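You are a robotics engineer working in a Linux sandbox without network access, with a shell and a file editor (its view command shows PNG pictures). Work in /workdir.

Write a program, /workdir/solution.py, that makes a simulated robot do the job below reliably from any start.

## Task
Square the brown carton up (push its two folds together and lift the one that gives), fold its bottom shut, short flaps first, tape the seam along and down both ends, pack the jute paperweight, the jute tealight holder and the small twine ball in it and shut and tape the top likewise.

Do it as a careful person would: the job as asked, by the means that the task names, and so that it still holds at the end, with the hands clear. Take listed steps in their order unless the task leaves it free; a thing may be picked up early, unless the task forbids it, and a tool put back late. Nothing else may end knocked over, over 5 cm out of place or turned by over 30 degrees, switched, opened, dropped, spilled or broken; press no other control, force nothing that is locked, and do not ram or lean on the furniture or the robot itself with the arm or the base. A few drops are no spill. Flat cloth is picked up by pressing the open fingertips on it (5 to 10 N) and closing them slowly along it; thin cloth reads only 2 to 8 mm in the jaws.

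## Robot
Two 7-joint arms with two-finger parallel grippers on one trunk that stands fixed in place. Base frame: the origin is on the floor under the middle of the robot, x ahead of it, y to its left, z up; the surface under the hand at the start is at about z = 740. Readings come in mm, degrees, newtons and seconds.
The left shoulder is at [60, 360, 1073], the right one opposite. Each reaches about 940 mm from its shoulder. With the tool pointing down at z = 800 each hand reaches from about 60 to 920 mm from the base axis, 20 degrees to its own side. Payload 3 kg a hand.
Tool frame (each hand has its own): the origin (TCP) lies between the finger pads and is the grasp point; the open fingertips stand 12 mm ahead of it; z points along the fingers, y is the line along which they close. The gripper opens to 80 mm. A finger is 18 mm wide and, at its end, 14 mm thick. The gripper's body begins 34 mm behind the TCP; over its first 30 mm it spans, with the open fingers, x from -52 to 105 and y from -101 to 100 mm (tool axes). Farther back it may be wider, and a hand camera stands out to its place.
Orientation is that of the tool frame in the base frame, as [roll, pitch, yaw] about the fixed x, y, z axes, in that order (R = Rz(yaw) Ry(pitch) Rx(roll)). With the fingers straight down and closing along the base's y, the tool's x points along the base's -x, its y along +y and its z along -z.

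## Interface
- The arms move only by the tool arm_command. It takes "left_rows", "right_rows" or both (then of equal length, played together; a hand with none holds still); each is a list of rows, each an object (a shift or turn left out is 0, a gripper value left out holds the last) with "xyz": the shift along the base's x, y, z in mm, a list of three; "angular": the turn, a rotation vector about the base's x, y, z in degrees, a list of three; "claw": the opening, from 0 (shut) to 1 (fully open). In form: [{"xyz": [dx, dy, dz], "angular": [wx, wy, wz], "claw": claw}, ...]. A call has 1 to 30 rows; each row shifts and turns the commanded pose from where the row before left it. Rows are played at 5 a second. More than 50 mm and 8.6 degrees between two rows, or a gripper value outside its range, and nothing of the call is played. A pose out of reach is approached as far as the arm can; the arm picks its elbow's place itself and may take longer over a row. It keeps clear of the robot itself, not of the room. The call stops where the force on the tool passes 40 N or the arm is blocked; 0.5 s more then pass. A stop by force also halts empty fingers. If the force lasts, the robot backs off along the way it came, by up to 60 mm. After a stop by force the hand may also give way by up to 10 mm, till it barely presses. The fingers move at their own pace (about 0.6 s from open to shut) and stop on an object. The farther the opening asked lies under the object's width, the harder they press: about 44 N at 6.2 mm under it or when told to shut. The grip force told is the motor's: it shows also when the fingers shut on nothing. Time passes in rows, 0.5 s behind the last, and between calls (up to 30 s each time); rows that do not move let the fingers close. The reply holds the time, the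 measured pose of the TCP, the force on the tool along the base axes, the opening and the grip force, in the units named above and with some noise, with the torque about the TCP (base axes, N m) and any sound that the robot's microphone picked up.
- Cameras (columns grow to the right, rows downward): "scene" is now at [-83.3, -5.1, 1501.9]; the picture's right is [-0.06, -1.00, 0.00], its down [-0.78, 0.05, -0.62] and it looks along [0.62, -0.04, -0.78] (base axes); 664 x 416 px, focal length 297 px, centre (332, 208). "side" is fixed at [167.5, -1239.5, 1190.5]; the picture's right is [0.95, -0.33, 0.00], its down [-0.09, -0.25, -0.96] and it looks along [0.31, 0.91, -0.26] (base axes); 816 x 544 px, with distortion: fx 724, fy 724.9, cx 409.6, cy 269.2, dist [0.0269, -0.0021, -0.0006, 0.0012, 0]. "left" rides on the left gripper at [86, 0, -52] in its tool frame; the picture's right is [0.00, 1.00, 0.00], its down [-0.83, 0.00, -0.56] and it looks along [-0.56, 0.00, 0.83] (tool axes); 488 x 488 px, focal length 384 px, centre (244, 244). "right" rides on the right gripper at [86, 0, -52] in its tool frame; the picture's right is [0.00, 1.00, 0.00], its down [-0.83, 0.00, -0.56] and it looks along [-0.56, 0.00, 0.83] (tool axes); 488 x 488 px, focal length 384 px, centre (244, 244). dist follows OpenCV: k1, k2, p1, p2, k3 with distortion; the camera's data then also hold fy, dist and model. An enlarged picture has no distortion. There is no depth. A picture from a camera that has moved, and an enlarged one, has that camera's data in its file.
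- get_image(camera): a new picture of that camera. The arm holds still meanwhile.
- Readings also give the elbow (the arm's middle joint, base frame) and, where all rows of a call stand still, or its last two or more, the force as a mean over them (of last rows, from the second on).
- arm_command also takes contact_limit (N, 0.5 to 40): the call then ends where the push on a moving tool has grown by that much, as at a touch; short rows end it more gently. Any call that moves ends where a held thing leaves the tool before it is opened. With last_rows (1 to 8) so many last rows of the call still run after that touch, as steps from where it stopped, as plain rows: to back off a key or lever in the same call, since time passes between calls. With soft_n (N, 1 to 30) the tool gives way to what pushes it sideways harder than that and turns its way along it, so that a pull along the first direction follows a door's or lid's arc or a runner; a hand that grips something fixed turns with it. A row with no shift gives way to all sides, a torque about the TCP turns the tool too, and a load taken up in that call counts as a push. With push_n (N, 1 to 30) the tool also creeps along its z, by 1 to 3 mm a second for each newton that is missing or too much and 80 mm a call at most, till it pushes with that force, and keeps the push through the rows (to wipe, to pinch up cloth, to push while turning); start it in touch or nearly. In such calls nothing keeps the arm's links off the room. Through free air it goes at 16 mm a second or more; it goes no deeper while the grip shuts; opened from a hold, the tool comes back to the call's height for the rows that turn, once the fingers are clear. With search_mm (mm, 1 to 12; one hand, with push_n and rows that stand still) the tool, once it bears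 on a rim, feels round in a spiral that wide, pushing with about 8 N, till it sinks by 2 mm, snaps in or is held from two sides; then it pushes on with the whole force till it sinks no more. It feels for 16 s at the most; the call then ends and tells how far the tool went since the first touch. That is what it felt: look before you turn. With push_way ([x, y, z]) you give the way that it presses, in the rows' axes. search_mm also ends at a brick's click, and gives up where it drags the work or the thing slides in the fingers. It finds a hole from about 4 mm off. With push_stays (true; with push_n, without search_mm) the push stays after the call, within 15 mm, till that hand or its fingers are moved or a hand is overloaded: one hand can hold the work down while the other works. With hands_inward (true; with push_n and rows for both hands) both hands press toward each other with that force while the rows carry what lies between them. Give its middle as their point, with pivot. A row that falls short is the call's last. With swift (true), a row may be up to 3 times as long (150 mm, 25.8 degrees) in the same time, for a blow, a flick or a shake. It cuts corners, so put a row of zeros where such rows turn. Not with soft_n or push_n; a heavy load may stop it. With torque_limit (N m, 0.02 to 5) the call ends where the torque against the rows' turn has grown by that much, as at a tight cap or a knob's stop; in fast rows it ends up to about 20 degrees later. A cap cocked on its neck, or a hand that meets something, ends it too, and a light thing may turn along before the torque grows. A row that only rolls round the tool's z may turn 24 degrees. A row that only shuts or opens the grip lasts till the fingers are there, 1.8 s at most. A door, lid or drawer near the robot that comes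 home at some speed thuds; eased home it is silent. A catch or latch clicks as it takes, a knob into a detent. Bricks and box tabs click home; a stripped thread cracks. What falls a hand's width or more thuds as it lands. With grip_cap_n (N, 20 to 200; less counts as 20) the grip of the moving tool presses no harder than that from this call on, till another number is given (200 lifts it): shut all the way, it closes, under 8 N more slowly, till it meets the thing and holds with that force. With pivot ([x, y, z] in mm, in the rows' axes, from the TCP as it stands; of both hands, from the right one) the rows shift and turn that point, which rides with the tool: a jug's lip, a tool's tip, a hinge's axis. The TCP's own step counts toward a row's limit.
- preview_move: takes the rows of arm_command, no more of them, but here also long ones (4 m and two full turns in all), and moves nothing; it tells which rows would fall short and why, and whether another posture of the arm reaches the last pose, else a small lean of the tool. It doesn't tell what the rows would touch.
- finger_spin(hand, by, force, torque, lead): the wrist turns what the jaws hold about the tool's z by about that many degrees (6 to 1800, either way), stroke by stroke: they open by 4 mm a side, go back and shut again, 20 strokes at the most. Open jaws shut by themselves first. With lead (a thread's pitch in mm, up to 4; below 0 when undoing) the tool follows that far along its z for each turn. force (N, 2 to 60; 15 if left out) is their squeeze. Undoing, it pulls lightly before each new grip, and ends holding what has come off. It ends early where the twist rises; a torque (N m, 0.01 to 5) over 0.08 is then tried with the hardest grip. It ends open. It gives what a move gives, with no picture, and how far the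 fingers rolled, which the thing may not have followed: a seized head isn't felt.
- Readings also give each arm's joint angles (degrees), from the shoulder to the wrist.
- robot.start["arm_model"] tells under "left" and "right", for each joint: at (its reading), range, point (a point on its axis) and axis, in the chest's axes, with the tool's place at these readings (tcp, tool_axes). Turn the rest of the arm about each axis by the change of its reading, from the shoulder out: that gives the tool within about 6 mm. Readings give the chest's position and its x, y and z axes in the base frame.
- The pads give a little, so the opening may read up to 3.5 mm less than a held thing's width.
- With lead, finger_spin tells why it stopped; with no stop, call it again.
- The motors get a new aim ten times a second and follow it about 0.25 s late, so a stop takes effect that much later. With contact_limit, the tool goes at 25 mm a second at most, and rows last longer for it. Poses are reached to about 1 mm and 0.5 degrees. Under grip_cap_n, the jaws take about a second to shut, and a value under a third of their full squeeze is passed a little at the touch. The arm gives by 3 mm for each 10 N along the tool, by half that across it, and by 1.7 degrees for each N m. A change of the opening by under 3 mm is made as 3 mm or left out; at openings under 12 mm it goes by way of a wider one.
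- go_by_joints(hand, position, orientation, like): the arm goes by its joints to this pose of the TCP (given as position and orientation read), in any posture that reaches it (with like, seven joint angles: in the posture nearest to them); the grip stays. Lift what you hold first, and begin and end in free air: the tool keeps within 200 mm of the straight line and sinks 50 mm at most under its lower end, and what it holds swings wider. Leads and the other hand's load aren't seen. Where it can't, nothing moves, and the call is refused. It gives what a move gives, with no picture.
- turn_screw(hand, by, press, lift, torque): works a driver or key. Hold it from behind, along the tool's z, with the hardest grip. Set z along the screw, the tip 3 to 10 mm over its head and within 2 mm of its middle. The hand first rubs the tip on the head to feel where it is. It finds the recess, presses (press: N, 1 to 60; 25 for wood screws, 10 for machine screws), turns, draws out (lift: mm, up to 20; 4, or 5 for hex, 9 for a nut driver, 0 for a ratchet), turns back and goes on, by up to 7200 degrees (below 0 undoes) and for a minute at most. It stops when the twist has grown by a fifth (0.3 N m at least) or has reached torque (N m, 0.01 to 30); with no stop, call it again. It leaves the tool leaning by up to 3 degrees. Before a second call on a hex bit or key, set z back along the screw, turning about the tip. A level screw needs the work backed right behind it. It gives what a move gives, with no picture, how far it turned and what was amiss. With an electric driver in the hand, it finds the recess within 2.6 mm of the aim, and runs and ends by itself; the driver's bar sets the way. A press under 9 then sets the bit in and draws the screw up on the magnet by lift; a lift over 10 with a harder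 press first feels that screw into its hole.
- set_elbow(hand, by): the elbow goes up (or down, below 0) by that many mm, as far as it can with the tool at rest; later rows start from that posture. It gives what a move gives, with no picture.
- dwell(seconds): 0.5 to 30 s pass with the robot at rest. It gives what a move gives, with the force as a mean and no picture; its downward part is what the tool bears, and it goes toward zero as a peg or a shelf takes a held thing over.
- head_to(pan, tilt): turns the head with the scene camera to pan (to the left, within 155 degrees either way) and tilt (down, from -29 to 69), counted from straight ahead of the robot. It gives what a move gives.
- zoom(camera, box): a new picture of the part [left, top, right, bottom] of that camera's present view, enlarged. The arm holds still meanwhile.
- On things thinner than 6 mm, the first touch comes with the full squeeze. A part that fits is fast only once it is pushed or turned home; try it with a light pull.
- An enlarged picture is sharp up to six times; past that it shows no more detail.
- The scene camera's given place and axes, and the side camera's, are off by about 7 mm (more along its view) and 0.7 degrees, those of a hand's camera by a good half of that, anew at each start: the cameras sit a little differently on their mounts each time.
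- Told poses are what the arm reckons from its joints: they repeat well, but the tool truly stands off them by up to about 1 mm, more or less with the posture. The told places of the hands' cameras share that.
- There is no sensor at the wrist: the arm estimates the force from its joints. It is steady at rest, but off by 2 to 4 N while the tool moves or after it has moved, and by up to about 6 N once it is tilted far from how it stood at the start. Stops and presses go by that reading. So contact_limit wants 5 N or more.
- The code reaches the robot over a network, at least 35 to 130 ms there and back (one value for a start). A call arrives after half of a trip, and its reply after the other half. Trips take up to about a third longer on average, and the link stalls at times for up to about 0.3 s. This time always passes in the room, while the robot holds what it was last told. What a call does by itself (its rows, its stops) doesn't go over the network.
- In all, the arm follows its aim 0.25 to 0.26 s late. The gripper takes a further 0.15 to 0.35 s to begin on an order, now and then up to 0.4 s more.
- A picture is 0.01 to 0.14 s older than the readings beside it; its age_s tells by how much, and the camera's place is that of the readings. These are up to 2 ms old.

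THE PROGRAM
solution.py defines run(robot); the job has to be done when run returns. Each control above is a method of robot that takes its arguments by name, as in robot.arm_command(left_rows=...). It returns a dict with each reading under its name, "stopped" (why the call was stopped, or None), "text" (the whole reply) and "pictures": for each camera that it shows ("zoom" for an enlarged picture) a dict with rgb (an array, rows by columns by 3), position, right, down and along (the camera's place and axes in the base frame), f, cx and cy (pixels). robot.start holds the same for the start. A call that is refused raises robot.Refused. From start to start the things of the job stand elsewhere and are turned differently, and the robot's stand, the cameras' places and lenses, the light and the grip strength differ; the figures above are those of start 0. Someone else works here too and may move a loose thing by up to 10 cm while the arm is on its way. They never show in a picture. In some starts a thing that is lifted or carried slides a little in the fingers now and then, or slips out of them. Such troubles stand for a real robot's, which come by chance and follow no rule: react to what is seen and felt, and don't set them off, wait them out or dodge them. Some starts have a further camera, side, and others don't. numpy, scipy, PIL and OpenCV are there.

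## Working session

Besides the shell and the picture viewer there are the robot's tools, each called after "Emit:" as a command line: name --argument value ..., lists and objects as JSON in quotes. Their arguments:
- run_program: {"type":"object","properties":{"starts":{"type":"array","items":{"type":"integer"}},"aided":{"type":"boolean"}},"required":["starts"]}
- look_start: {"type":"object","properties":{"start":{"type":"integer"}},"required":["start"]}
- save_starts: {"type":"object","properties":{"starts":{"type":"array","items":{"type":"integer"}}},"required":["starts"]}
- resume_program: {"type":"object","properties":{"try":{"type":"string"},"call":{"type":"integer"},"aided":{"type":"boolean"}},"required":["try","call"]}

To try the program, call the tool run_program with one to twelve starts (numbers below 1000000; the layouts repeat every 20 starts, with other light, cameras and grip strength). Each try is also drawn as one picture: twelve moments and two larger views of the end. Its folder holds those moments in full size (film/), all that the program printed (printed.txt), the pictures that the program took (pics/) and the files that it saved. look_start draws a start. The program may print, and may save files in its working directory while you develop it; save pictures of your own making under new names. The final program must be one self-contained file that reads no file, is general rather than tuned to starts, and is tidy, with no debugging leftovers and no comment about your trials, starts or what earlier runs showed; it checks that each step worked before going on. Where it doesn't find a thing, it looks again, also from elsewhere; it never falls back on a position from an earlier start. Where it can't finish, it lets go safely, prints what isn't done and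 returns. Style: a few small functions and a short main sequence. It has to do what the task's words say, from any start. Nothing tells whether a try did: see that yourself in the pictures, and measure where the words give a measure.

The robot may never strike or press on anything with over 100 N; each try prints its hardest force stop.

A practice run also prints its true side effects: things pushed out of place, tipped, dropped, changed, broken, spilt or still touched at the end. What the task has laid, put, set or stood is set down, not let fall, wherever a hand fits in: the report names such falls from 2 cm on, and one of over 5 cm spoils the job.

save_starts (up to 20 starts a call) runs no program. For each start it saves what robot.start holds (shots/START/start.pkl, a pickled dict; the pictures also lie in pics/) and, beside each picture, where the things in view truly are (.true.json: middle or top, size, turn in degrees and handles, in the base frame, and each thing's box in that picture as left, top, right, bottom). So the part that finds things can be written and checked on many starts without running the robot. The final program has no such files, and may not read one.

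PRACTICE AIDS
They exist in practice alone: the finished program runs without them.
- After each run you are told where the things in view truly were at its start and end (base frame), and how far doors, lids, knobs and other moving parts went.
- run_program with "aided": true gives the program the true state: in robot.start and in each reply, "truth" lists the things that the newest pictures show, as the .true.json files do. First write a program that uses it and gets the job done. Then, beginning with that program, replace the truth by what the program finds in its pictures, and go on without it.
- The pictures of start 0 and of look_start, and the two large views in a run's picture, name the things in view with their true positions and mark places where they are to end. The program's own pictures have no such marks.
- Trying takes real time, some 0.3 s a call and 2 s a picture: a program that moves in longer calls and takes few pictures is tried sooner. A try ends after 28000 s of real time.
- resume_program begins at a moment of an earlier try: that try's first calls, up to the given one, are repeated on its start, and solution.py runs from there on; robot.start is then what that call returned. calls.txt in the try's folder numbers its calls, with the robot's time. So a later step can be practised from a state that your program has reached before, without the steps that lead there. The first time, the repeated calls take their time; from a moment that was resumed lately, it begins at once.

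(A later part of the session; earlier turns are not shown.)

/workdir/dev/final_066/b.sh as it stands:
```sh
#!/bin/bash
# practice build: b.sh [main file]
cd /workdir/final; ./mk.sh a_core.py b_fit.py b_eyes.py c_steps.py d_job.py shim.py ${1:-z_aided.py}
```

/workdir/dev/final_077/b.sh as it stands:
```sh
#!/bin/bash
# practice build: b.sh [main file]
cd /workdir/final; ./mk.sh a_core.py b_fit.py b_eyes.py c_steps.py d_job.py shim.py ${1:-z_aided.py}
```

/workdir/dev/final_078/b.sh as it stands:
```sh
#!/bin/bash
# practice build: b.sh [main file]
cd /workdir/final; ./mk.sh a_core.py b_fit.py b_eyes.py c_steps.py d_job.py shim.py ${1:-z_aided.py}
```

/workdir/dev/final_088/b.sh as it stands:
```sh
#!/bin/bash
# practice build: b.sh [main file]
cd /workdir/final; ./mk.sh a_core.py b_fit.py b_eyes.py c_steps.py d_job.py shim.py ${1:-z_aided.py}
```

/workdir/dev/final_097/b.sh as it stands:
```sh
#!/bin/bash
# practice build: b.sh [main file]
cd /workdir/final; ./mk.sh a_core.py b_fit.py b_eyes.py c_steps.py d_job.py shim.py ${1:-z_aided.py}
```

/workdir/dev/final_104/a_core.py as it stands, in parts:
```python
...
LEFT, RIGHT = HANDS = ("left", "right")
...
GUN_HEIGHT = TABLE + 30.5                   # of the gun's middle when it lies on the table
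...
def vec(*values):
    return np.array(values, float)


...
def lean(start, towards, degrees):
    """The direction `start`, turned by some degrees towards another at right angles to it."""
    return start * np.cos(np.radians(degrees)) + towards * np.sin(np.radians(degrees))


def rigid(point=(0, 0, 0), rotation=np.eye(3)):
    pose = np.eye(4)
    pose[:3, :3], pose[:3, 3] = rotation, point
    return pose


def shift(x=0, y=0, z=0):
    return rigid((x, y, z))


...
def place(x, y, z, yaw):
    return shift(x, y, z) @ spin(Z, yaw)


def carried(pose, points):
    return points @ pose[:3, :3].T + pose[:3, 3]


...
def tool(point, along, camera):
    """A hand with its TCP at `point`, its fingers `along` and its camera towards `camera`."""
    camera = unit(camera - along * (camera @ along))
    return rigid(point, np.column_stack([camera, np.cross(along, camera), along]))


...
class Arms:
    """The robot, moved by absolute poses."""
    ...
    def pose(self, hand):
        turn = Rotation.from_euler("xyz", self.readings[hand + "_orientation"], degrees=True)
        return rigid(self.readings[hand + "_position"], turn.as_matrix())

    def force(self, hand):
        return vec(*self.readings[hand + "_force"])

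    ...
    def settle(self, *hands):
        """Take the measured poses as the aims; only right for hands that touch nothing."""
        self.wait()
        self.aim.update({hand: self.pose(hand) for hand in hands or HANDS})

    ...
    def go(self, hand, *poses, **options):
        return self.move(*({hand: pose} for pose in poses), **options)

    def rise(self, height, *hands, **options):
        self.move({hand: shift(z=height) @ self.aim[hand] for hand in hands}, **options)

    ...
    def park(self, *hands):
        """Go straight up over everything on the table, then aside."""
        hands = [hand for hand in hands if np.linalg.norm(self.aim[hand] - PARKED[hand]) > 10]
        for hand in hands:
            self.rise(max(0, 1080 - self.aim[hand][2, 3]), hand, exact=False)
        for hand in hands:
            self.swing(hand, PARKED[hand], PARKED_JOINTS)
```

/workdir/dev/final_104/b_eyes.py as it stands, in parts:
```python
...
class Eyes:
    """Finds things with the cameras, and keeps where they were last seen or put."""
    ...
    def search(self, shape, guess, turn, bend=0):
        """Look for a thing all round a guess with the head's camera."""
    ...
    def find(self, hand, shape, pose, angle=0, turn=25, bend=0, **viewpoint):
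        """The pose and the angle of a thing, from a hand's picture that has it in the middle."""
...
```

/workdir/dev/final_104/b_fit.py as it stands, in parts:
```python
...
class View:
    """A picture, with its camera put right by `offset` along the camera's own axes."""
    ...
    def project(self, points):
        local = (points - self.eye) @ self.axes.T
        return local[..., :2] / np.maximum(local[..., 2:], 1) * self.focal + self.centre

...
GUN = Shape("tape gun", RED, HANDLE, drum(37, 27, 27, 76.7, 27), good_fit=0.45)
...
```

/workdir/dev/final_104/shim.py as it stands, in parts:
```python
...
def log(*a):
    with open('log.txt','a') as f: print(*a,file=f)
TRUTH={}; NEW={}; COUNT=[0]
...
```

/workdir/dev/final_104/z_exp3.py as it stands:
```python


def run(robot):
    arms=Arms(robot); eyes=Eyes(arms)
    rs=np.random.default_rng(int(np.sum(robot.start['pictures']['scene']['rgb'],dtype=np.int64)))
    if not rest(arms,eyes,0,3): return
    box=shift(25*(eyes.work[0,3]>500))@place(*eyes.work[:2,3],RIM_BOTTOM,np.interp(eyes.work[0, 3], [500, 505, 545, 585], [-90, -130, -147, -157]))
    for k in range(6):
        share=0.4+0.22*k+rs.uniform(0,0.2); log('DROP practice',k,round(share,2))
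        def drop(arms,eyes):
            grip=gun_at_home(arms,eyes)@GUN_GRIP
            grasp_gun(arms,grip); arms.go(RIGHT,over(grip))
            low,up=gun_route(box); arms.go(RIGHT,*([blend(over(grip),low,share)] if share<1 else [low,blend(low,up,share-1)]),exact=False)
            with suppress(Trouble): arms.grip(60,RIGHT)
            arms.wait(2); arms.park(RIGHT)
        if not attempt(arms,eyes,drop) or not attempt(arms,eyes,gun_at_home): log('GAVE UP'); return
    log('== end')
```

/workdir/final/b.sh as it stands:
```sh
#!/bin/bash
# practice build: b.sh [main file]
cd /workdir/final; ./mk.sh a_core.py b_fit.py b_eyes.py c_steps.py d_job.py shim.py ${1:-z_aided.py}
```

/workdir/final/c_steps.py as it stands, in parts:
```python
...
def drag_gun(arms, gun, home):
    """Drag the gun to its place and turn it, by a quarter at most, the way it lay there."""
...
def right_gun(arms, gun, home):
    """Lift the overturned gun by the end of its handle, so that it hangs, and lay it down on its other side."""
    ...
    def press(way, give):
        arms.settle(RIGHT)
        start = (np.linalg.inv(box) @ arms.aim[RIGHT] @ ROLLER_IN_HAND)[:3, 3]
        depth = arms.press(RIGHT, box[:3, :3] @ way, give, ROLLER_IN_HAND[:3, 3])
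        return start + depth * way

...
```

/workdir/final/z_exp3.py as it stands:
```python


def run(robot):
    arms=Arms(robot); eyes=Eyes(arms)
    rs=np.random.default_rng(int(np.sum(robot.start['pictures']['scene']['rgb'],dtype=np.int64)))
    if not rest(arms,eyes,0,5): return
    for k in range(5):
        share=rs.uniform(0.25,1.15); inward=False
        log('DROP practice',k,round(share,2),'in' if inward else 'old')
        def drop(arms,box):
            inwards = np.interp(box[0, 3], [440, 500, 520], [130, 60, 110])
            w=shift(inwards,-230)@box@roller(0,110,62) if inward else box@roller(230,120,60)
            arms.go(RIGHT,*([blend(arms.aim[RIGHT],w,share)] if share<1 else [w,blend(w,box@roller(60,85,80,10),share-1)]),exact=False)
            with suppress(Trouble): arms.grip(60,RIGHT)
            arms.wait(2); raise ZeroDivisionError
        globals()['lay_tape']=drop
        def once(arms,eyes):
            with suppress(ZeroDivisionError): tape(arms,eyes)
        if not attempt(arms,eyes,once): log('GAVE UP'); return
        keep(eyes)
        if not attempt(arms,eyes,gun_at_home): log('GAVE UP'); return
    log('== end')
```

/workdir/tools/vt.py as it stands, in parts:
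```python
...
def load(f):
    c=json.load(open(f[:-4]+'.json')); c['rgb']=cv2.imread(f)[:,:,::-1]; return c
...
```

```bash
cd /workdir; ls -l --time-style=+%H:%M runs/10[6-9]_start1[6-9][12]/{solution.py,film.png,log.txt} runs/109_*/film.png final/z_exp3.py final/c_steps.py runs/105_start22[09]/{solution.py,film.png} 2>/dev/null | awk '{print $6,$7}'; grep -n "^2[6-8][0-9] \(view\|look\)" runs/109_start183/log.txt | cut -c1-80 | head; ls runs/109_start183/pics | sed -n '1,200p' | tr '\n' ' ' | cut -c1-900
```

```text
10:43 final/c_steps.py
11:27 final/z_exp3.py
00:00 runs/105_start220/film.png
06:30 runs/105_start220/solution.py
00:00 runs/105_start229/film.png
06:30 runs/105_start229/solution.py
00:00 runs/106_start161/film.png
07:22 runs/106_start161/log.txt
06:59 runs/106_start161/solution.py
00:00 runs/106_start162/film.png
07:19 runs/106_start162/log.txt
06:59 runs/106_start162/solution.py
00:00 runs/106_start171/film.png
07:23 runs/106_start171/log.txt
06:59 runs/106_start171/solution.py
00:00 runs/106_start172/film.png
07:27 runs/106_start172/log.txt
06:59 runs/106_start172/solution.py
00:00 runs/107_start162/film.png
11:04 runs/107_start162/log.txt
10:44 runs/107_start162/solution.py
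00:00 runs/108_start172/film.png
11:26 runs/108_start172/log.txt
11:05 runs/108_start172/solution.py
00:00 runs/109_start181/film.png
00:00 runs/109_start181/film.png
12:06 runs/109_start181/log.txt
11:28 runs/109_start181/solution.py
00:00 runs/109_start182/film.png
00:00 runs/109_start182/film.png
12:03 runs/109_start182/log.txt
11:29 runs/109_start182/solution.py
00:00 runs/109_start183/film.png
00:00 runs/109_start184/film.png
00:00 runs/109_start185/film.png
00:00 runs/109_start186/film.png
00:00 runs/109_start189/film.png
00:00 runs/109_start190/film.png
00:00 runs/109_start192/film.png
00:00 runs/109_start192/film.png
11:53 runs/109_start192/log.txt
11:28 runs/109_start192/solution.py
00:00 runs/109_start193/film.png
325:268 look:406 arm R[407 -620 1246] F[-1 0 0] w80.0 | C[300 -165 876] y-89 t90
326:269 look:407 dwe L[350 600 1080] F[0 0 1] w80.0 R[408 -620 1245] F[0 -1 1] w
327:270 view:390 get | C[300 -165 876] y-89 t90
332:271 look:406 arm R[223 -445 1168] F[0 -2 1] w80.0 | bbf=51 Fbf=53 C[300 -165
333:272 look:407 dwe L[350 600 1080] F[0 1 1] w80.0 R[223 -446 1168] F[0 -2 1] w
334:273 view:390 get | bbf=51 Fbf=53 C[300 -165 876] y-89 t90
339:274 look:406 arm R[248 -443 1039] F[1 -1 1] w80.0 | bbf=51 Fbf=53 lbf=88 C[3
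340:275 look:407 dwe L[350 600 1080] F[0 1 1] w80.0 R[248 -443 1039] F[0 -1 2] w
341:276 view:390 get | bbf=51 Fbf=53 lbf=88 C[300 -165 876] y-89 t90
355:289 look:406 arm R[408 -621 1244] F[0 -1 1] w79.7 | C[300 -165 876] y-89 t90
000_left.json 000_left.png 000_right.json 000_right.png 000_scene.json 000_scene.png 000_side.json 000_side.png 010_scene.json 010_scene.png 012_scene.json 012_scene.png 014_scene.json 014_scene.png 018_left.json 018_left.png 021_left.json 021_left.png 025_left.json 025_left.png 033_left.json 033_left.png 040_right.json 040_right.png 044_right.json 044_right.png 047_right.json 047_right.png 055_right.json 055_right.png 059_right.json 059_right.png 063_right.json 063_right.png 066_right.json 066_right.png 095_right.json 095_right.png 141_left.json 141_left.png 144_left.json 144_left.png 159_left.json 159_left.png 162_left.json 162_left.png 191_right.json 191_right.png 194_right.json 194_right.png 207_left.json 207_left.png 211_left.json 211_left.png 224_left.json 224_left.png 255_left.json 255_left.png 261_right.json 261_right.png 264_right.json 264_right.png 271_left.json 271_left.png 27
```

```bash
cd /workdir && cat > /tmp/v.py <<'P'
import sys,json,glob,re,numpy as np,cv2
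from PIL import Image
src=''.join(open('/workdir/final/'+f).read() for f in('a_core.py','b_fit.py')); exec(src)
tiles=[]
for run,call,state in (('109_start183',276,(256,-450,766,-14)),('109_start183',None,None),('109_start181',None,None)):
    L=open(f'runs/{run}/log.txt').read().split('\n')
    # last picture before each draw
    idx=[i for i,l in enumerate(L) if 'draw_gun_clear' in l and i>3 and 'fit tape gun' in L[i-1]]
    i=idx[0] if call else idx[-1] if '183' in run else idx[1]
    st=[float(v) for v in re.search(r'\[([^\]]*)\]',L[i-1])[1].split()]
    c=int(L[i].split()[0])-1
    sums={int(l.split('|')[0]):int(l.strip().split('|')[-1]) for l in open(f'runs/{run}/fits.txt')}
    eye=[eval(l.split('|')[6]) for l in open(f'runs/{run}/fits.txt') if int(l.split('|')[0])==c][0]
    for p in glob.glob(f'runs/{run}/pics/*_right.png'):
        im=np.array(Image.open(p).convert('RGB'))
        if int(im.sum(dtype=float))==sums[c]: break
    d=json.load(open(p[:-3]+'json')); d['rgb']=im; v=View(d); v.eye=np.array(eye)
    g=place(*st[:4]); big=cv2.resize(im,None,fx=2,fy=2,interpolation=cv2.INTER_CUBIC)
    for q,col in (((77,-20,31),(0,0,255)),((77,-62,24),(0,255,0)),((77,-27,31),(255,255,0)),((0,0,14),(255,255,255)),((130,0,31),(255,0,255))):
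        u=v.project(carried(g,vec(*q)))*2+0.5; cv2.circle(big,tuple(int(x) for x in u),4,col,-1)
    tiles.append(big[200:800,250:730])
Image.fromarray(np.hstack(tiles)).save('view/a.png')
P
python3 /tmp/v.py; sed -n '/^28[1-8] draw/p' runs/109_start183/log.txt | cut -c1-70; grep -B8 "limit at 91" runs/109_start181/log.txt | cut -c1-75; grep -h "^[0-9]* draw_along:850" runs/109_*/log.txt | awk '{print $6}' | sort | uniq -c
```

```text
281 draw_along:849 arm R[338 -442 824] F[0 -1 1] w11.6 | bbf=51 Fbf=53
282 draw_along:849 arm R[338 -442 821] F[0 -1 1] w11.6 | bbf=51 Fbf=53
283 draw_along:849 arm R[338 -442 817] F[-1 0 0] w11.6 | bbf=51 Fbf=53
284 draw_along:849 arm R[338 -442 813] F[0 -1 2] w11.6 | bbf=51 Fbf=53
285 draw_along:849 arm R[339 -442 812] F[-3 0 14] w11.1 | bbf=51 Fbf=5
286 draw_along:849 arm R[339 -442 812] F[0 0 2] w11.4 | bbf=51 Fbf=53 
287 draw_along:851 arm R[340 -442 1011] F[0 -2 0] w11.6 | bbf=51 Fbf=5
288 draw_gun_clear:862 arm R[340 -442 1071] F[0 -2 0] w11.6 | bbf=51 F
466 draw_gun_clear:860 arm R[328 -473 1080] F[2 0 -1] w79.7 | bbf=52 Fbf=52
467 draw_along:845 arm R[329 -423 1026] F[1 -1 0] w12.1 | bbf=52 Fbf=52 lbf
468 draw_along:846 arm R[329 -423 827] F[1 0 0] w12.1 | bbf=52 Fbf=52 lbf=8
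469 draw_along:847 dwe L[350 600 1080] F[1 3 -1] w79.6 R[329 -423 827] F[1 
470 draw_along:849 arm R[329 -423 823] F[2 0 0] w12.1 | bbf=52 Fbf=52 lbf=8
471 draw_along:849 arm R[329 -422 820] F[3 0 0] w12.1 | bbf=52 Fbf=52 lbf=8
472 draw_along:849 arm R[329 -422 816] F[2 -1 -2] w12.1 | bbf=52 Fbf=52 lbf
473 draw_along:849 arm R[329 -423 812] F[2 -2 -1] w12.1 | bbf=52 Fbf=52 lbf
474 draw_along:849 arm R[329 -423 812] F[2 -1 0] w12.1 | bbf=52 Fbf=52 lbf=
     16 812]
      1 860]
      1 865]
```

View /workdir/view/a.png

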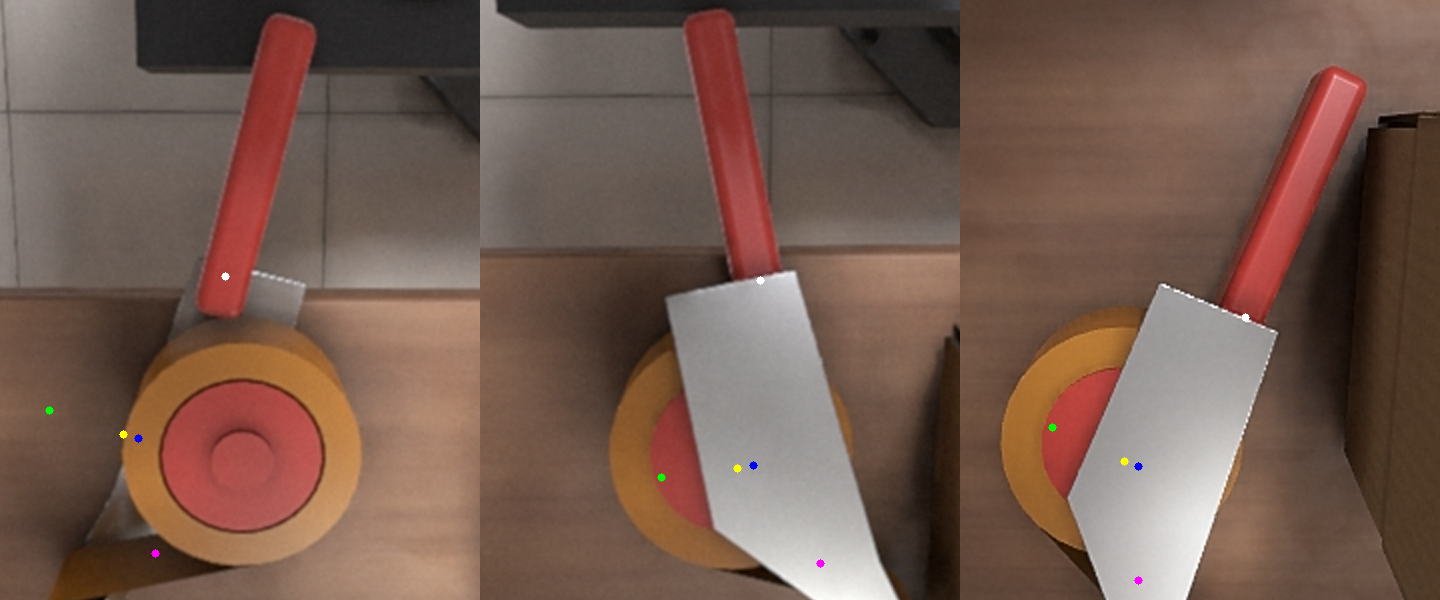

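```bash
cd /workdir && cat > final/z_exp4.py <<'P'


def run(robot):
    arms=Arms(robot); eyes=Eyes(arms)
    rs=np.random.default_rng(int(np.sum(robot.start['pictures']['scene']['rgb'],dtype=np.int64)))
    arms.park(*HANDS)
    g=eyes.search(GUN,(520,-570,GUN_HEIGHT,0,0),45); gun=eyes.find(RIGHT,GUN,place(*g[:4]),distance=330)[0]
    V=[(12,12,3),(0,12,3),(12,24,3),(12,44,3),(0,44,3),(12,24,2)]
    for k in range(30):
        sl,jaws,give=V[k%6]
        t=NEW.get('red tape gun') or TRUTH['red tape gun']; gun=place(*t['centre'][:2],GUN_HEIGHT,t['yaw'])@shift(-41.5,-17)
        top=carried(gun,vec(77,27,31))+vec(*rs.uniform(-4,4,2),0); away=lean(-Y,X,rs.uniform(-40,10))
        f=tool(top+13*Z,lean(-Z,-away,sl),away)
        try:
            arms.go(RIGHT,shift(z=40)@f,f,jaws=jaws); arms.settle(RIGHT)
            arms.press(RIGHT,-Z,give); a=arms.aim[RIGHT]; z=arms.pose(RIGHT)[2,3]; F=arms.force(RIGHT)[2]
            arms.go(RIGHT,a,a,a,rigid(away*40)@a,a,step=8); log('VAR',V[k%6],'ok',round(z),round(F))
        except Trouble as e: log('VAR',V[k%6],'STOP',str(e)[60:130])
        arms.rise(40,RIGHT)
        if k%3==2: arms.rise(60,RIGHT); arms.call('get_image',camera='right')
    raise SystemError('end of the experiment')
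P
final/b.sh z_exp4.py
```

```text
(no output)
```

Emit:
run_program --starts '[181,183,184,187,192]' --aided true

```text
start 181: the program crashed; ended at 317 s after 226 calls; force stops 5, the hardest at 40 N; side effects: none; picture: runs/110_start181/film.png
truly, at the start (base frame, mm): jute paperweight middle [431.0, 269.0, 765.0], turned -32.0 degrees; brown carton inside top [375.0, -90.0, 828.0], turned -90.0 degrees; jute tealight holder middle [378.0, 184.0, 769.0], turned -32.0 degrees; small twine ball middle [484.0, 354.0, 770.0], turned -32.0 degrees; carton leaflet middle [715.0, -145.0, 873.0], turned -90.0 degrees; brown carton front top flap middle [514.0, -90.0, 742.0], turned to 0.0 degrees (shut 90.0, open 0.0); brown carton left top flap middle [510.0, -55.0, 749.0], turned to 0.0 degrees (shut 90.0, open 0.0); brown carton back top flap middle [514.0, -260.0, 752.0], turned to 0.0 degrees (shut 90.0, open 0.0); brown carton left wall middle [420.0, -55.0, 749.0], turned to 2.0 degrees (shut 90.0, open 0.0); brown carton right top flap middle [510.0, -295.0, 745.0], turned to -0.0 degrees (shut 90.0, open 0.0); brown carton back wall middle [420.0, -260.0, 752.0], turned to 178.0 degrees (shut 90.0, open 0.0); brown carton right wall middle [420.0, -295.0, 745.0], turned to 2.0 degrees (shut 90.0, open 0.0); brown carton left bottom flap middle [330.0, -55.0, 749.0], turned to 0.0 degrees (shut 90.0, open 0.0); brown carton front bottom flap middle [326.0, -90.0, 742.0], turned to 0.0 degrees (shut 90.0, open 0.0); brown carton back bottom flap middle [326.0, -260.0, 752.0], turned to 0.0 degrees (shut 90.0, open 0.0); project board middle [431.0, 269.0, 744.0], turned -32.0 degrees
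truly, at the end (base frame, mm): jute paperweight middle [431.0, 269.0, 765.0], turned -32.0 degrees; brown carton inside top [375.0, -90.0, 828.0], turned -90.0 degrees; jute tealight holder middle [378.0, 184.0, 769.0], turned -32.0 degrees; small twine ball middle [484.0, 354.0, 770.0], turned -32.0 degrees; red tape gun middle [467.0, -471.0, 769.0], turned -5.0 degrees; brown carton right top flap middle [510.0, -295.0, 745.0], turned to -0.0 degrees (shut 90.0, open 0.0); brown carton right wall middle [420.0, -295.0, 745.0], turned to 2.0 degrees (shut 90.0, open 0.0); brown carton back top flap middle [514.0, -260.0, 752.0], turned to 0.0 degrees (shut 90.0, open 0.0); brown carton back wall middle [420.0, -260.0, 752.0], turned to 178.0 degrees (shut 90.0, open 0.0); brown carton right bottom flap middle [330.0, -295.0, 745.0], turned to -0.0 degrees (shut 90.0, open 0.0); brown carton back bottom flap middle [326.0, -260.0, 752.0], turned to 0.0 degrees (shut 90.0, open 0.0); carton leaflet middle [715.0, -145.0, 873.0], turned -90.0 degrees; brown carton front top flap middle [514.0, -90.0, 742.0], turned to 0.0 degrees (shut 90.0, open 0.0); lining kit tray middle [560.0, 758.0, 758.0], turned -90.0 degrees; brown carton left top flap middle [510.0, -55.0, 749.0], turned to 0.0 degrees (shut 90.0, open 0.0)
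truly, parts that move: brown carton front top flap turns from 90 (shut) to 0 (open) degrees: 0 at the start, 0 to 0 on the way, 0 at the end; brown carton left top flap turns from 90 (shut) to 0 (open) degrees: 0 at the start, 0 to 0 on the way, 0 at the end; brown carton back top flap turns from 90 (shut) to 0 (open) degrees: 0 at the start, 0 to 0 on the way, 0 at the end; brown carton left wall turns from 90 (shut) to 0 (open) degrees: 2 at the start, 2 to 2 on the way, 2 at the end; brown carton right top flap turns from 90 (shut) to 0 (open) degrees: -0 at the start, -0 to -0 on the way, -0 at the end; brown carton back wall turns from 90 (shut) to 0 (open) degrees: 178 at the start, 178 to 178 on the way, 178 at the end; brown carton right wall turns from 90 (shut) to 0 (open) degrees: 2 at the start, 2 to 2 on the way, 2 at the end; brown carton left bottom flap turns from 90 (shut) to 0 (open) degrees: 0 at the start, 0 to 0 on the way, 0 at the end
Traceback (most recent call last):
  File "solution.py", line 1280, in run
    raise SystemError('end of the experiment')
SystemError: end of the experiment

start 183: the program crashed; ended at 334 s after 238 calls; force stops 2, the hardest at 40 N; side effects: none; picture: runs/110_start183/film.png
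truly, at the start (base frame, mm): brown carton middle [470.0, -240.0, 742.0], turned -90.0 degrees; jute paperweight middle [505.0, 95.0, 765.0], turned -153.0 degrees; brown carton inside top [425.0, -240.0, 828.0], turned -90.0 degrees; jute tealight holder middle [459.0, 184.0, 769.0], turned -153.0 degrees; small twine ball middle [551.0, 6.0, 770.0], turned -153.0 degrees; brown carton back top flap middle [564.0, -410.0, 752.0], turned to 0.0 degrees (shut 90.0, open 0.0); brown carton back wall middle [470.0, -410.0, 752.0], turned to 178.0 degrees (shut 90.0, open 0.0); project board middle [505.0, 95.0, 744.0], turned -153.0 degrees; carton leaflet middle [765.0, -295.0, 873.0], turned -90.0 degrees; brown carton front top flap middle [564.0, -240.0, 742.0], turned to 0.0 degrees (shut 90.0, open 0.0); brown carton left top flap middle [560.0, -205.0, 749.0], turned to 0.0 degrees (shut 90.0, open 0.0); brown carton back bottom flap middle [376.0, -410.0, 752.0], turned to 0.0 degrees (shut 90.0, open 0.0); brown carton left wall middle [470.0, -205.0, 749.0], turned to 2.0 degrees (shut 90.0, open 0.0); red tape gun middle [500.0, -629.0, 769.0], turned 0.0 degrees; brown carton front bottom flap middle [376.0, -240.0, 742.0], turned to 0.0 degrees (shut 90.0, open 0.0); brown carton left bottom flap middle [380.0, -205.0, 749.0], turned to 0.0 degrees (shut 90.0, open 0.0)
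truly, at the end (base frame, mm): brown carton middle [470.0, -240.0, 742.0], turned -90.0 degrees; jute paperweight middle [505.0, 95.0, 765.0], turned -153.0 degrees; brown carton inside top [425.0, -240.0, 828.0], turned -90.0 degrees; jute tealight holder middle [459.0, 184.0, 769.0], turned -153.0 degrees; small twine ball middle [551.0, 6.0, 770.0], turned -153.0 degrees; red tape gun middle [491.0, -703.0, 769.0], turned 27.0 degrees; brown carton right top flap middle [560.0, -445.0, 745.0], turned to -0.0 degrees (shut 90.0, open 0.0); brown carton right wall middle [470.0, -445.0, 745.0], turned to 2.0 degrees (shut 90.0, open 0.0); brown carton back top flap middle [564.0, -410.0, 752.0], turned to 0.0 degrees (shut 90.0, open 0.0); brown carton back wall middle [470.0, -410.0, 752.0], turned to 178.0 degrees (shut 90.0, open 0.0); brown carton right bottom flap middle [380.0, -445.0, 745.0], turned to -0.0 degrees (shut 90.0, open 0.0); brown carton back bottom flap middle [376.0, -410.0, 752.0], turned to 0.0 degrees (shut 90.0, open 0.0); lining kit tray middle [610.0, 608.0, 758.0], turned -90.0 degrees
truly, parts that move: brown carton back top flap turns from 90 (shut) to 0 (open) degrees: 0 at the start, 0 to 0 on the way, 0 at the end; brown carton back wall turns from 90 (shut) to 0 (open) degrees: 178 at the start, 178 to 178 on the way, 178 at the end; brown carton front top flap turns from 90 (shut) to 0 (open) degrees: 0 at the start, 0 to 0 on the way, 0 at the end; brown carton left top flap turns from 90 (shut) to 0 (open) degrees: 0 at the start, 0 to 0 on the way, 0 at the end; brown carton back bottom flap turns from 90 (shut) to 0 (open) degrees: 0 at the start, 0 to 0 on the way, 0 at the end; brown carton left wall turns from 90 (shut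) to 0 (open) degrees: 2 at the start, 2 to 2 on the way, 2 at the end; brown carton front bottom flap turns from 90 (shut) to 0 (open) degrees: 0 at the start, 0 to 0 on the way, 0 at the end; brown carton left bottom flap turns from 90 (shut) to 0 (open) degrees: 0 at the start, 0 to 0 on the way, 0 at the end
Traceback (most recent call last):
  File "solution.py", line 1280, in run
    raise SystemError('end of the experiment')
SystemError: end of the experiment

start 184: the program crashed; ended at 348 s after 232 calls; force stops 3, the hardest at 40 N; side effects: none; picture: runs/110_start184/film.png
truly, at the start (base frame, mm): brown carton middle [570.0, -190.0, 742.0], turned -90.0 degrees; jute paperweight middle [720.0, 152.0, 765.0], turned 34.0 degrees; brown carton inside top [525.0, -190.0, 828.0], turned -90.0 degrees; jute tealight holder middle [776.0, 69.0, 769.0], turned 34.0 degrees; small twine ball middle [664.0, 235.0, 770.0], turned 34.0 degrees; brown carton front bottom flap middle [476.0, -190.0, 742.0], turned to 0.0 degrees (shut 90.0, open 0.0); brown carton back bottom flap middle [476.0, -360.0, 752.0], turned to 0.0 degrees (shut 90.0, open 0.0); brown carton left bottom flap middle [480.0, -155.0, 749.0], turned to 0.0 degrees (shut 90.0, open 0.0); brown carton right bottom flap middle [480.0, -395.0, 745.0], turned to -0.0 degrees (shut 90.0, open 0.0); brown carton back wall middle [570.0, -360.0, 752.0], turned to 178.0 degrees (shut 90.0, open 0.0); brown carton left wall middle [570.0, -155.0, 749.0], turned to 2.0 degrees (shut 90.0, open 0.0); brown carton front top flap middle [664.0, -190.0, 742.0], turned to 0.0 degrees (shut 90.0, open 0.0); brown carton left top flap middle [660.0, -155.0, 749.0], turned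 to 0.0 degrees (shut 90.0, open 0.0); brown carton back top flap middle [664.0, -360.0, 752.0], turned to 0.0 degrees (shut 90.0, open 0.0); project board middle [720.0, 152.0, 744.0], turned 34.0 degrees; red tape gun middle [600.0, -579.0, 769.0], turned 0.0 degrees
truly, at the end (base frame, mm): brown carton middle [570.0, -190.0, 742.0], turned -90.0 degrees; jute paperweight middle [720.0, 152.0, 765.0], turned 34.0 degrees; brown carton inside top [525.0, -190.0, 828.0], turned -90.0 degrees; jute tealight holder middle [776.0, 69.0, 769.0], turned 34.0 degrees; small twine ball middle [664.0, 235.0, 770.0], turned 34.0 degrees; red tape gun middle [608.0, -571.0, 769.0], turned 16.0 degrees; brown carton right wall middle [570.0, -395.0, 745.0], turned to 2.0 degrees (shut 90.0, open 0.0); brown carton back top flap middle [664.0, -360.0, 752.0], turned to 0.0 degrees (shut 90.0, open 0.0); brown carton back wall middle [570.0, -360.0, 752.0], turned to 178.0 degrees (shut 90.0, open 0.0); brown carton right bottom flap middle [480.0, -395.0, 745.0], turned to -0.0 degrees (shut 90.0, open 0.0); brown carton back bottom flap middle [476.0, -360.0, 752.0], turned to 0.0 degrees (shut 90.0, open 0.0); carton leaflet middle [865.0, -245.0, 873.0], turned -90.0 degrees; brown carton front top flap middle [664.0, -190.0, 742.0], turned to 0.0 degrees (shut 90.0, open 0.0); brown carton left top flap middle [660.0, -155.0, 749.0], turned to 0.0 degrees (shut 90.0, open 0.0); brown carton front bottom flap middle [476.0, -190.0, 742.0], turned to 0.0 degrees (shut 90.0, open 0.0); brown carton left wall middle [570.0, -155.0, 749.0], turned to 2.0 degrees (shut 90.0, open 0.0)
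truly, parts that move: brown carton front bottom flap turns from 90 (shut) to 0 (open) degrees: 0 at the start, 0 to 0 on the way, 0 at the end; brown carton back bottom flap turns from 90 (shut) to 0 (open) degrees: 0 at the start, 0 to 0 on the way, 0 at the end; brown carton left bottom flap turns from 90 (shut) to 0 (open) degrees: 0 at the start, 0 to 0 on the way, 0 at the end; brown carton right bottom flap turns from 90 (shut) to 0 (open) degrees: -0 at the start, -0 to -0 on the way, -0 at the end; brown carton back wall turns from 90 (shut) to 0 (open) degrees: 178 at the start, 178 to 178 on the way, 178 at the end; brown carton left wall turns from 90 (shut) to 0 (open) degrees: 2 at the start, 2 to 2 on the way, 2 at the end; brown carton front top flap turns from 90 (shut) to 0 (open) degrees: 0 at the start, 0 to 0 on the way, 0 at the end; brown carton left top flap turns from 90 (shut) to 0 (open) degrees: 0 at the start, 0 to 0 on the way, 0 at the end
Traceback (most recent call last):
  File "solution.py", line 1280, in run
    raise SystemError('end of the experiment')
SystemError: end of the experiment

start 187: the program crashed; ended at 343 s after 237 calls; force stops 1, the hardest at 45 N; side effects: none; picture: runs/110_start187/film.png
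truly, at the start (base frame, mm): brown carton middle [470.0, -140.0, 742.0], turned -90.0 degrees; jute paperweight middle [566.0, 148.0, 765.0], turned 98.0 degrees; brown carton inside top [425.0, -140.0, 828.0], turned -90.0 degrees; jute tealight holder middle [665.0, 162.0, 769.0], turned 98.0 degrees; small twine ball middle [467.0, 134.0, 770.0], turned 98.0 degrees; carton leaflet middle [765.0, -195.0, 873.0], turned -90.0 degrees; brown carton back top flap middle [564.0, -310.0, 752.0], turned to 0.0 degrees (shut 90.0, open 0.0); project board middle [566.0, 148.0, 744.0], turned 98.0 degrees; brown carton back wall middle [470.0, -310.0, 752.0], turned to 178.0 degrees (shut 90.0, open 0.0); brown carton front top flap middle [564.0, -140.0, 742.0], turned to 0.0 degrees (shut 90.0, open 0.0); brown carton left top flap middle [560.0, -105.0, 749.0], turned to 0.0 degrees (shut 90.0, open 0.0); brown carton left wall middle [470.0, -105.0, 749.0], turned to 2.0 degrees (shut 90.0, open 0.0); brown carton back bottom flap middle [376.0, -310.0, 752.0], turned to 0.0 degrees (shut 90.0, open 0.0); red tape gun middle [500.0, -530.0, 769.0], turned 0.0 degrees; brown carton front bottom flap middle [376.0, -140.0, 742.0], turned to 0.0 degrees (shut 90.0, open 0.0); brown carton left bottom flap middle [380.0, -105.0, 749.0], turned to 0.0 degrees (shut 90.0, open 0.0)
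truly, at the end (base frame, mm): brown carton middle [470.0, -140.0, 742.0], turned -90.0 degrees; jute paperweight middle [566.0, 148.0, 765.0], turned 98.0 degrees; brown carton inside top [425.0, -140.0, 828.0], turned -90.0 degrees; jute tealight holder middle [665.0, 162.0, 769.0], turned 98.0 degrees; small twine ball middle [467.0, 134.0, 770.0], turned 98.0 degrees; red tape gun middle [523.0, -553.0, 769.0], turned 34.0 degrees; brown carton right top flap middle [560.0, -345.0, 745.0], turned to -0.0 degrees (shut 90.0, open 0.0); brown carton right wall middle [470.0, -345.0, 745.0], turned to 2.0 degrees (shut 90.0, open 0.0); brown carton back top flap middle [564.0, -310.0, 752.0], turned to 0.0 degrees (shut 90.0, open 0.0); brown carton back wall middle [470.0, -310.0, 752.0], turned to 178.0 degrees (shut 90.0, open 0.0); brown carton back bottom flap middle [376.0, -310.0, 752.0], turned to 0.0 degrees (shut 90.0, open 0.0); carton leaflet middle [765.0, -195.0, 873.0], turned -90.0 degrees; brown carton front top flap middle [564.0, -140.0, 742.0], turned to 0.0 degrees (shut 90.0, open 0.0); lining kit tray middle [610.0, 708.0, 758.0], turned -90.0 degrees
truly, parts that move: brown carton back top flap turns from 90 (shut) to 0 (open) degrees: 0 at the start, 0 to 0 on the way, 0 at the end; brown carton back wall turns from 90 (shut) to 0 (open) degrees: 178 at the start, 178 to 178 on the way, 178 at the end; brown carton front top flap turns from 90 (shut) to 0 (open) degrees: 0 at the start, 0 to 0 on the way, 0 at the end; brown carton left top flap turns from 90 (shut) to 0 (open) degrees: 0 at the start, 0 to 0 on the way, 0 at the end; brown carton left wall turns from 90 (shut) to 0 (open) degrees: 2 at the start, 2 to 2 on the way, 2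 at the end; brown carton back bottom flap turns from 90 (shut) to 0 (open) degrees: 0 at the start, 0 to 0 on the way, 0 at the end; brown carton front bottom flap turns from 90 (shut) to 0 (open) degrees: 0 at the start, 0 to 0 on the way, 0 at the end; brown carton left bottom flap turns from 90 (shut) to 0 (open) degrees: 0 at the start, 0 to 0 on the way, 0 at the end
Traceback (most recent call last):
  File "solution.py", line 1280, in run
    raise SystemError('end of the experiment')
SystemError: end of the experiment

start 192: the program crashed; ended at 345 s after 236 calls; force stops 3, the hardest at 40 N; side effects: none; picture: runs/110_start192/film.png
truly, at the start (base frame, mm): brown carton middle [420.0, -140.0, 742.0], turned -90.0 degrees; jute paperweight middle [551.0, 145.0, 765.0], turned -92.0 degrees; brown carton inside top [375.0, -140.0, 828.0], turned -90.0 degrees; jute tealight holder middle [451.0, 148.0, 769.0], turned -92.0 degrees; small twine ball middle [651.0, 142.0, 770.0], turned -92.0 degrees; project board middle [551.0, 145.0, 744.0], turned -92.0 degrees; carton leaflet middle [715.0, -195.0, 873.0], turned -90.0 degrees; brown carton back top flap middle [514.0, -310.0, 752.0], turned to 0.0 degrees (shut 90.0, open 0.0); brown carton right top flap middle [510.0, -345.0, 745.0], turned to -0.0 degrees (shut 90.0, open 0.0); brown carton left top flap middle [510.0, -105.0, 749.0], turned to 0.0 degrees (shut 90.0, open 0.0); brown carton front top flap middle [514.0, -140.0, 742.0], turned to 0.0 degrees (shut 90.0, open 0.0); brown carton left wall middle [420.0, -105.0, 749.0], turned to 2.0 degrees (shut 90.0, open 0.0); brown carton back wall middle [420.0, -310.0, 752.0], turned to 178.0 degrees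 (shut 90.0, open 0.0); brown carton right wall middle [420.0, -345.0, 745.0], turned to 2.0 degrees (shut 90.0, open 0.0); brown carton left bottom flap middle [330.0, -105.0, 749.0], turned to 0.0 degrees (shut 90.0, open 0.0); red tape gun middle [450.0, -530.0, 769.0], turned 0.0 degrees
truly, at the end (base frame, mm): brown carton middle [420.0, -140.0, 742.0], turned -90.0 degrees; jute paperweight middle [551.0, 145.0, 765.0], turned -92.0 degrees; brown carton inside top [375.0, -140.0, 828.0], turned -90.0 degrees; jute tealight holder middle [451.0, 148.0, 769.0], turned -92.0 degrees; small twine ball middle [651.0, 142.0, 770.0], turned -92.0 degrees; red tape gun middle [446.0, -576.0, 769.0], turned 3.0 degrees; brown carton right top flap middle [510.0, -345.0, 745.0], turned to -0.0 degrees (shut 90.0, open 0.0); brown carton right wall middle [420.0, -345.0, 745.0], turned to 2.0 degrees (shut 90.0, open 0.0); brown carton back top flap middle [514.0, -310.0, 752.0], turned to 0.0 degrees (shut 90.0, open 0.0); brown carton back wall middle [420.0, -310.0, 752.0], turned to 178.0 degrees (shut 90.0, open 0.0); brown carton right bottom flap middle [330.0, -345.0, 745.0], turned to -0.0 degrees (shut 90.0, open 0.0); brown carton back bottom flap middle [326.0, -310.0, 752.0], turned to 0.0 degrees (shut 90.0, open 0.0); lining kit tray middle [560.0, 708.0, 758.0], turned -90.0 degrees; carton leaflet middle [715.0, -195.0, 873.0], turned -90.0 degrees
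truly, parts that move: brown carton back top flap turns from 90 (shut) to 0 (open) degrees: 0 at the start, 0 to 0 on the way, 0 at the end; brown carton right top flap turns from 90 (shut) to 0 (open) degrees: -0 at the start, -0 to -0 on the way, -0 at the end; brown carton left top flap turns from 90 (shut) to 0 (open) degrees: 0 at the start, 0 to 0 on the way, 0 at the end; brown carton front top flap turns from 90 (shut) to 0 (open) degrees: 0 at the start, 0 to 0 on the way, 0 at the end; brown carton left wall turns from 90 (shut) to 0 (open) degrees: 2 at the start, 2 to 2 on the way, 2 at the end; brown carton back wall turns from 90 (shut) to 0 (open) degrees: 178 at the start, 178 to 178 on the way, 178 at the end; brown carton right wall turns from 90 (shut) to 0 (open) degrees: 2 at the start, 2 to 2 on the way, 2 at the end; brown carton left bottom flap turns from 90 (shut) to 0 (open) degrees: 0 at the start, 0 to 0 on the way, 0 at the end
Traceback (most recent call last):
  File "solution.py", line 1280, in run
    raise SystemError('end of the experiment')
SystemError: end of the experiment
```

```bash
cd /workdir && cp dev/final_104/solution.py solution.py; grep -h "^VAR" runs/110_*/log.txt | sed 's/ok.*/ok/; s/STOP.*limit at \([0-9]*\).*/STOP \1/' | sort | uniq -c; grep -h "^VAR.*ok" runs/110_start181/log.txt | head -12
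```

```text
      2 VAR (0, 12, 3) STOP 40
     23 VAR (0, 12, 3) ok
     25 VAR (0, 44, 3) ok
      3 VAR (12, 12, 3) STOP 40
     22 VAR (12, 12, 3) ok
     25 VAR (12, 24, 2) ok
      1 VAR (12, 24, 3) STOP 40
     24 VAR (12, 24, 3) ok
      7 VAR (12, 44, 3) STOP 40
      1 VAR (12, 44, 3) STOP 45
     17 VAR (12, 44, 3) ok
VAR (12, 12, 3) ok 812 9
VAR (0, 12, 3) ok 811 9
VAR (12, 24, 3) ok 812 7
VAR (12, 44, 3) ok 808 10
VAR (0, 44, 3) ok 806 9
VAR (12, 24, 2) ok 812 5
VAR (12, 12, 3) ok 812 9
VAR (0, 12, 3) ok 811 6
VAR (12, 24, 3) ok 812 9
VAR (0, 44, 3) ok 807 8
VAR (12, 24, 2) ok 812 4
VAR (12, 12, 3) ok 812 21
```

```bash
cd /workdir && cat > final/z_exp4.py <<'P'


def run(robot):
    arms=Arms(robot); eyes=Eyes(arms)
    rs=np.random.default_rng(int(np.sum(robot.start['pictures']['scene']['rgb'],dtype=np.int64)))
    arms.park(*HANDS)
    g=eyes.search(GUN,(520,-570,GUN_HEIGHT,0,0),45); home=eyes.find(RIGHT,GUN,place(*g[:4]),distance=330)[0]
    def now():
        t=TRUTH['red tape gun']; return place(*t['centre'][:2],GUN_HEIGHT,t['yaw'])@shift(-41.5,-17)
    V=[(12,20,2),(5,20,2),(12,20,2.4)]
    for k in range(66):
        if k==33:
            gun=now(); drag_gun(arms,gun,home); right_gun(arms,home,home); eyes.gun_home=home; gun=eyes.gun()[0]; drag_gun(arms,gun,home); eyes.gun()
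        sl,jaws,give=V[k%3]
        if k<33: gun=now(); top=carried(gun,vec(77,27,31))
        else:
            t=TRUTH['red tape gun']; top=carried(place(*t['centre'][:2],GUN_HEIGHT,t['yaw']),vec(35.5,-3,31))
        before=vec(*TRUTH['red tape gun']['centre'])
        way=(carried(home,vec(77,27-70*(k%2==0),31))-top)*(1,1,0)
        top=top+vec(*rs.uniform(-4,4,2),0); away=lean(-Y,X,rs.uniform(-40,10))
        f=tool(top+13*Z,lean(-Z,-away,sl),away)
        try:
            arms.go(RIGHT,shift(z=60)@f,f,jaws=jaws); arms.settle(RIGHT)
            arms.press(RIGHT,-Z,give); a=arms.aim[RIGHT]; z=arms.pose(RIGHT)[2,3]
            arms.go(RIGHT,rigid(way)@a,step=8); r='ok'
        except Trouble as e: r='STOP'+str(e)[60:130]
        arms.rise(100,RIGHT); arms.call('get_image',camera='right')
        log('VAR',V[k%3],'up' if k<33 else 'over',r,'follow %.2f'%((vec(*TRUTH['red tape gun']['centre'])-before)@way/(way@way)),round(np.linalg.norm(way)))
    raise SystemError('end of the experiment')
P
final/b.sh z_exp4.py
```

```text
(no output)
```

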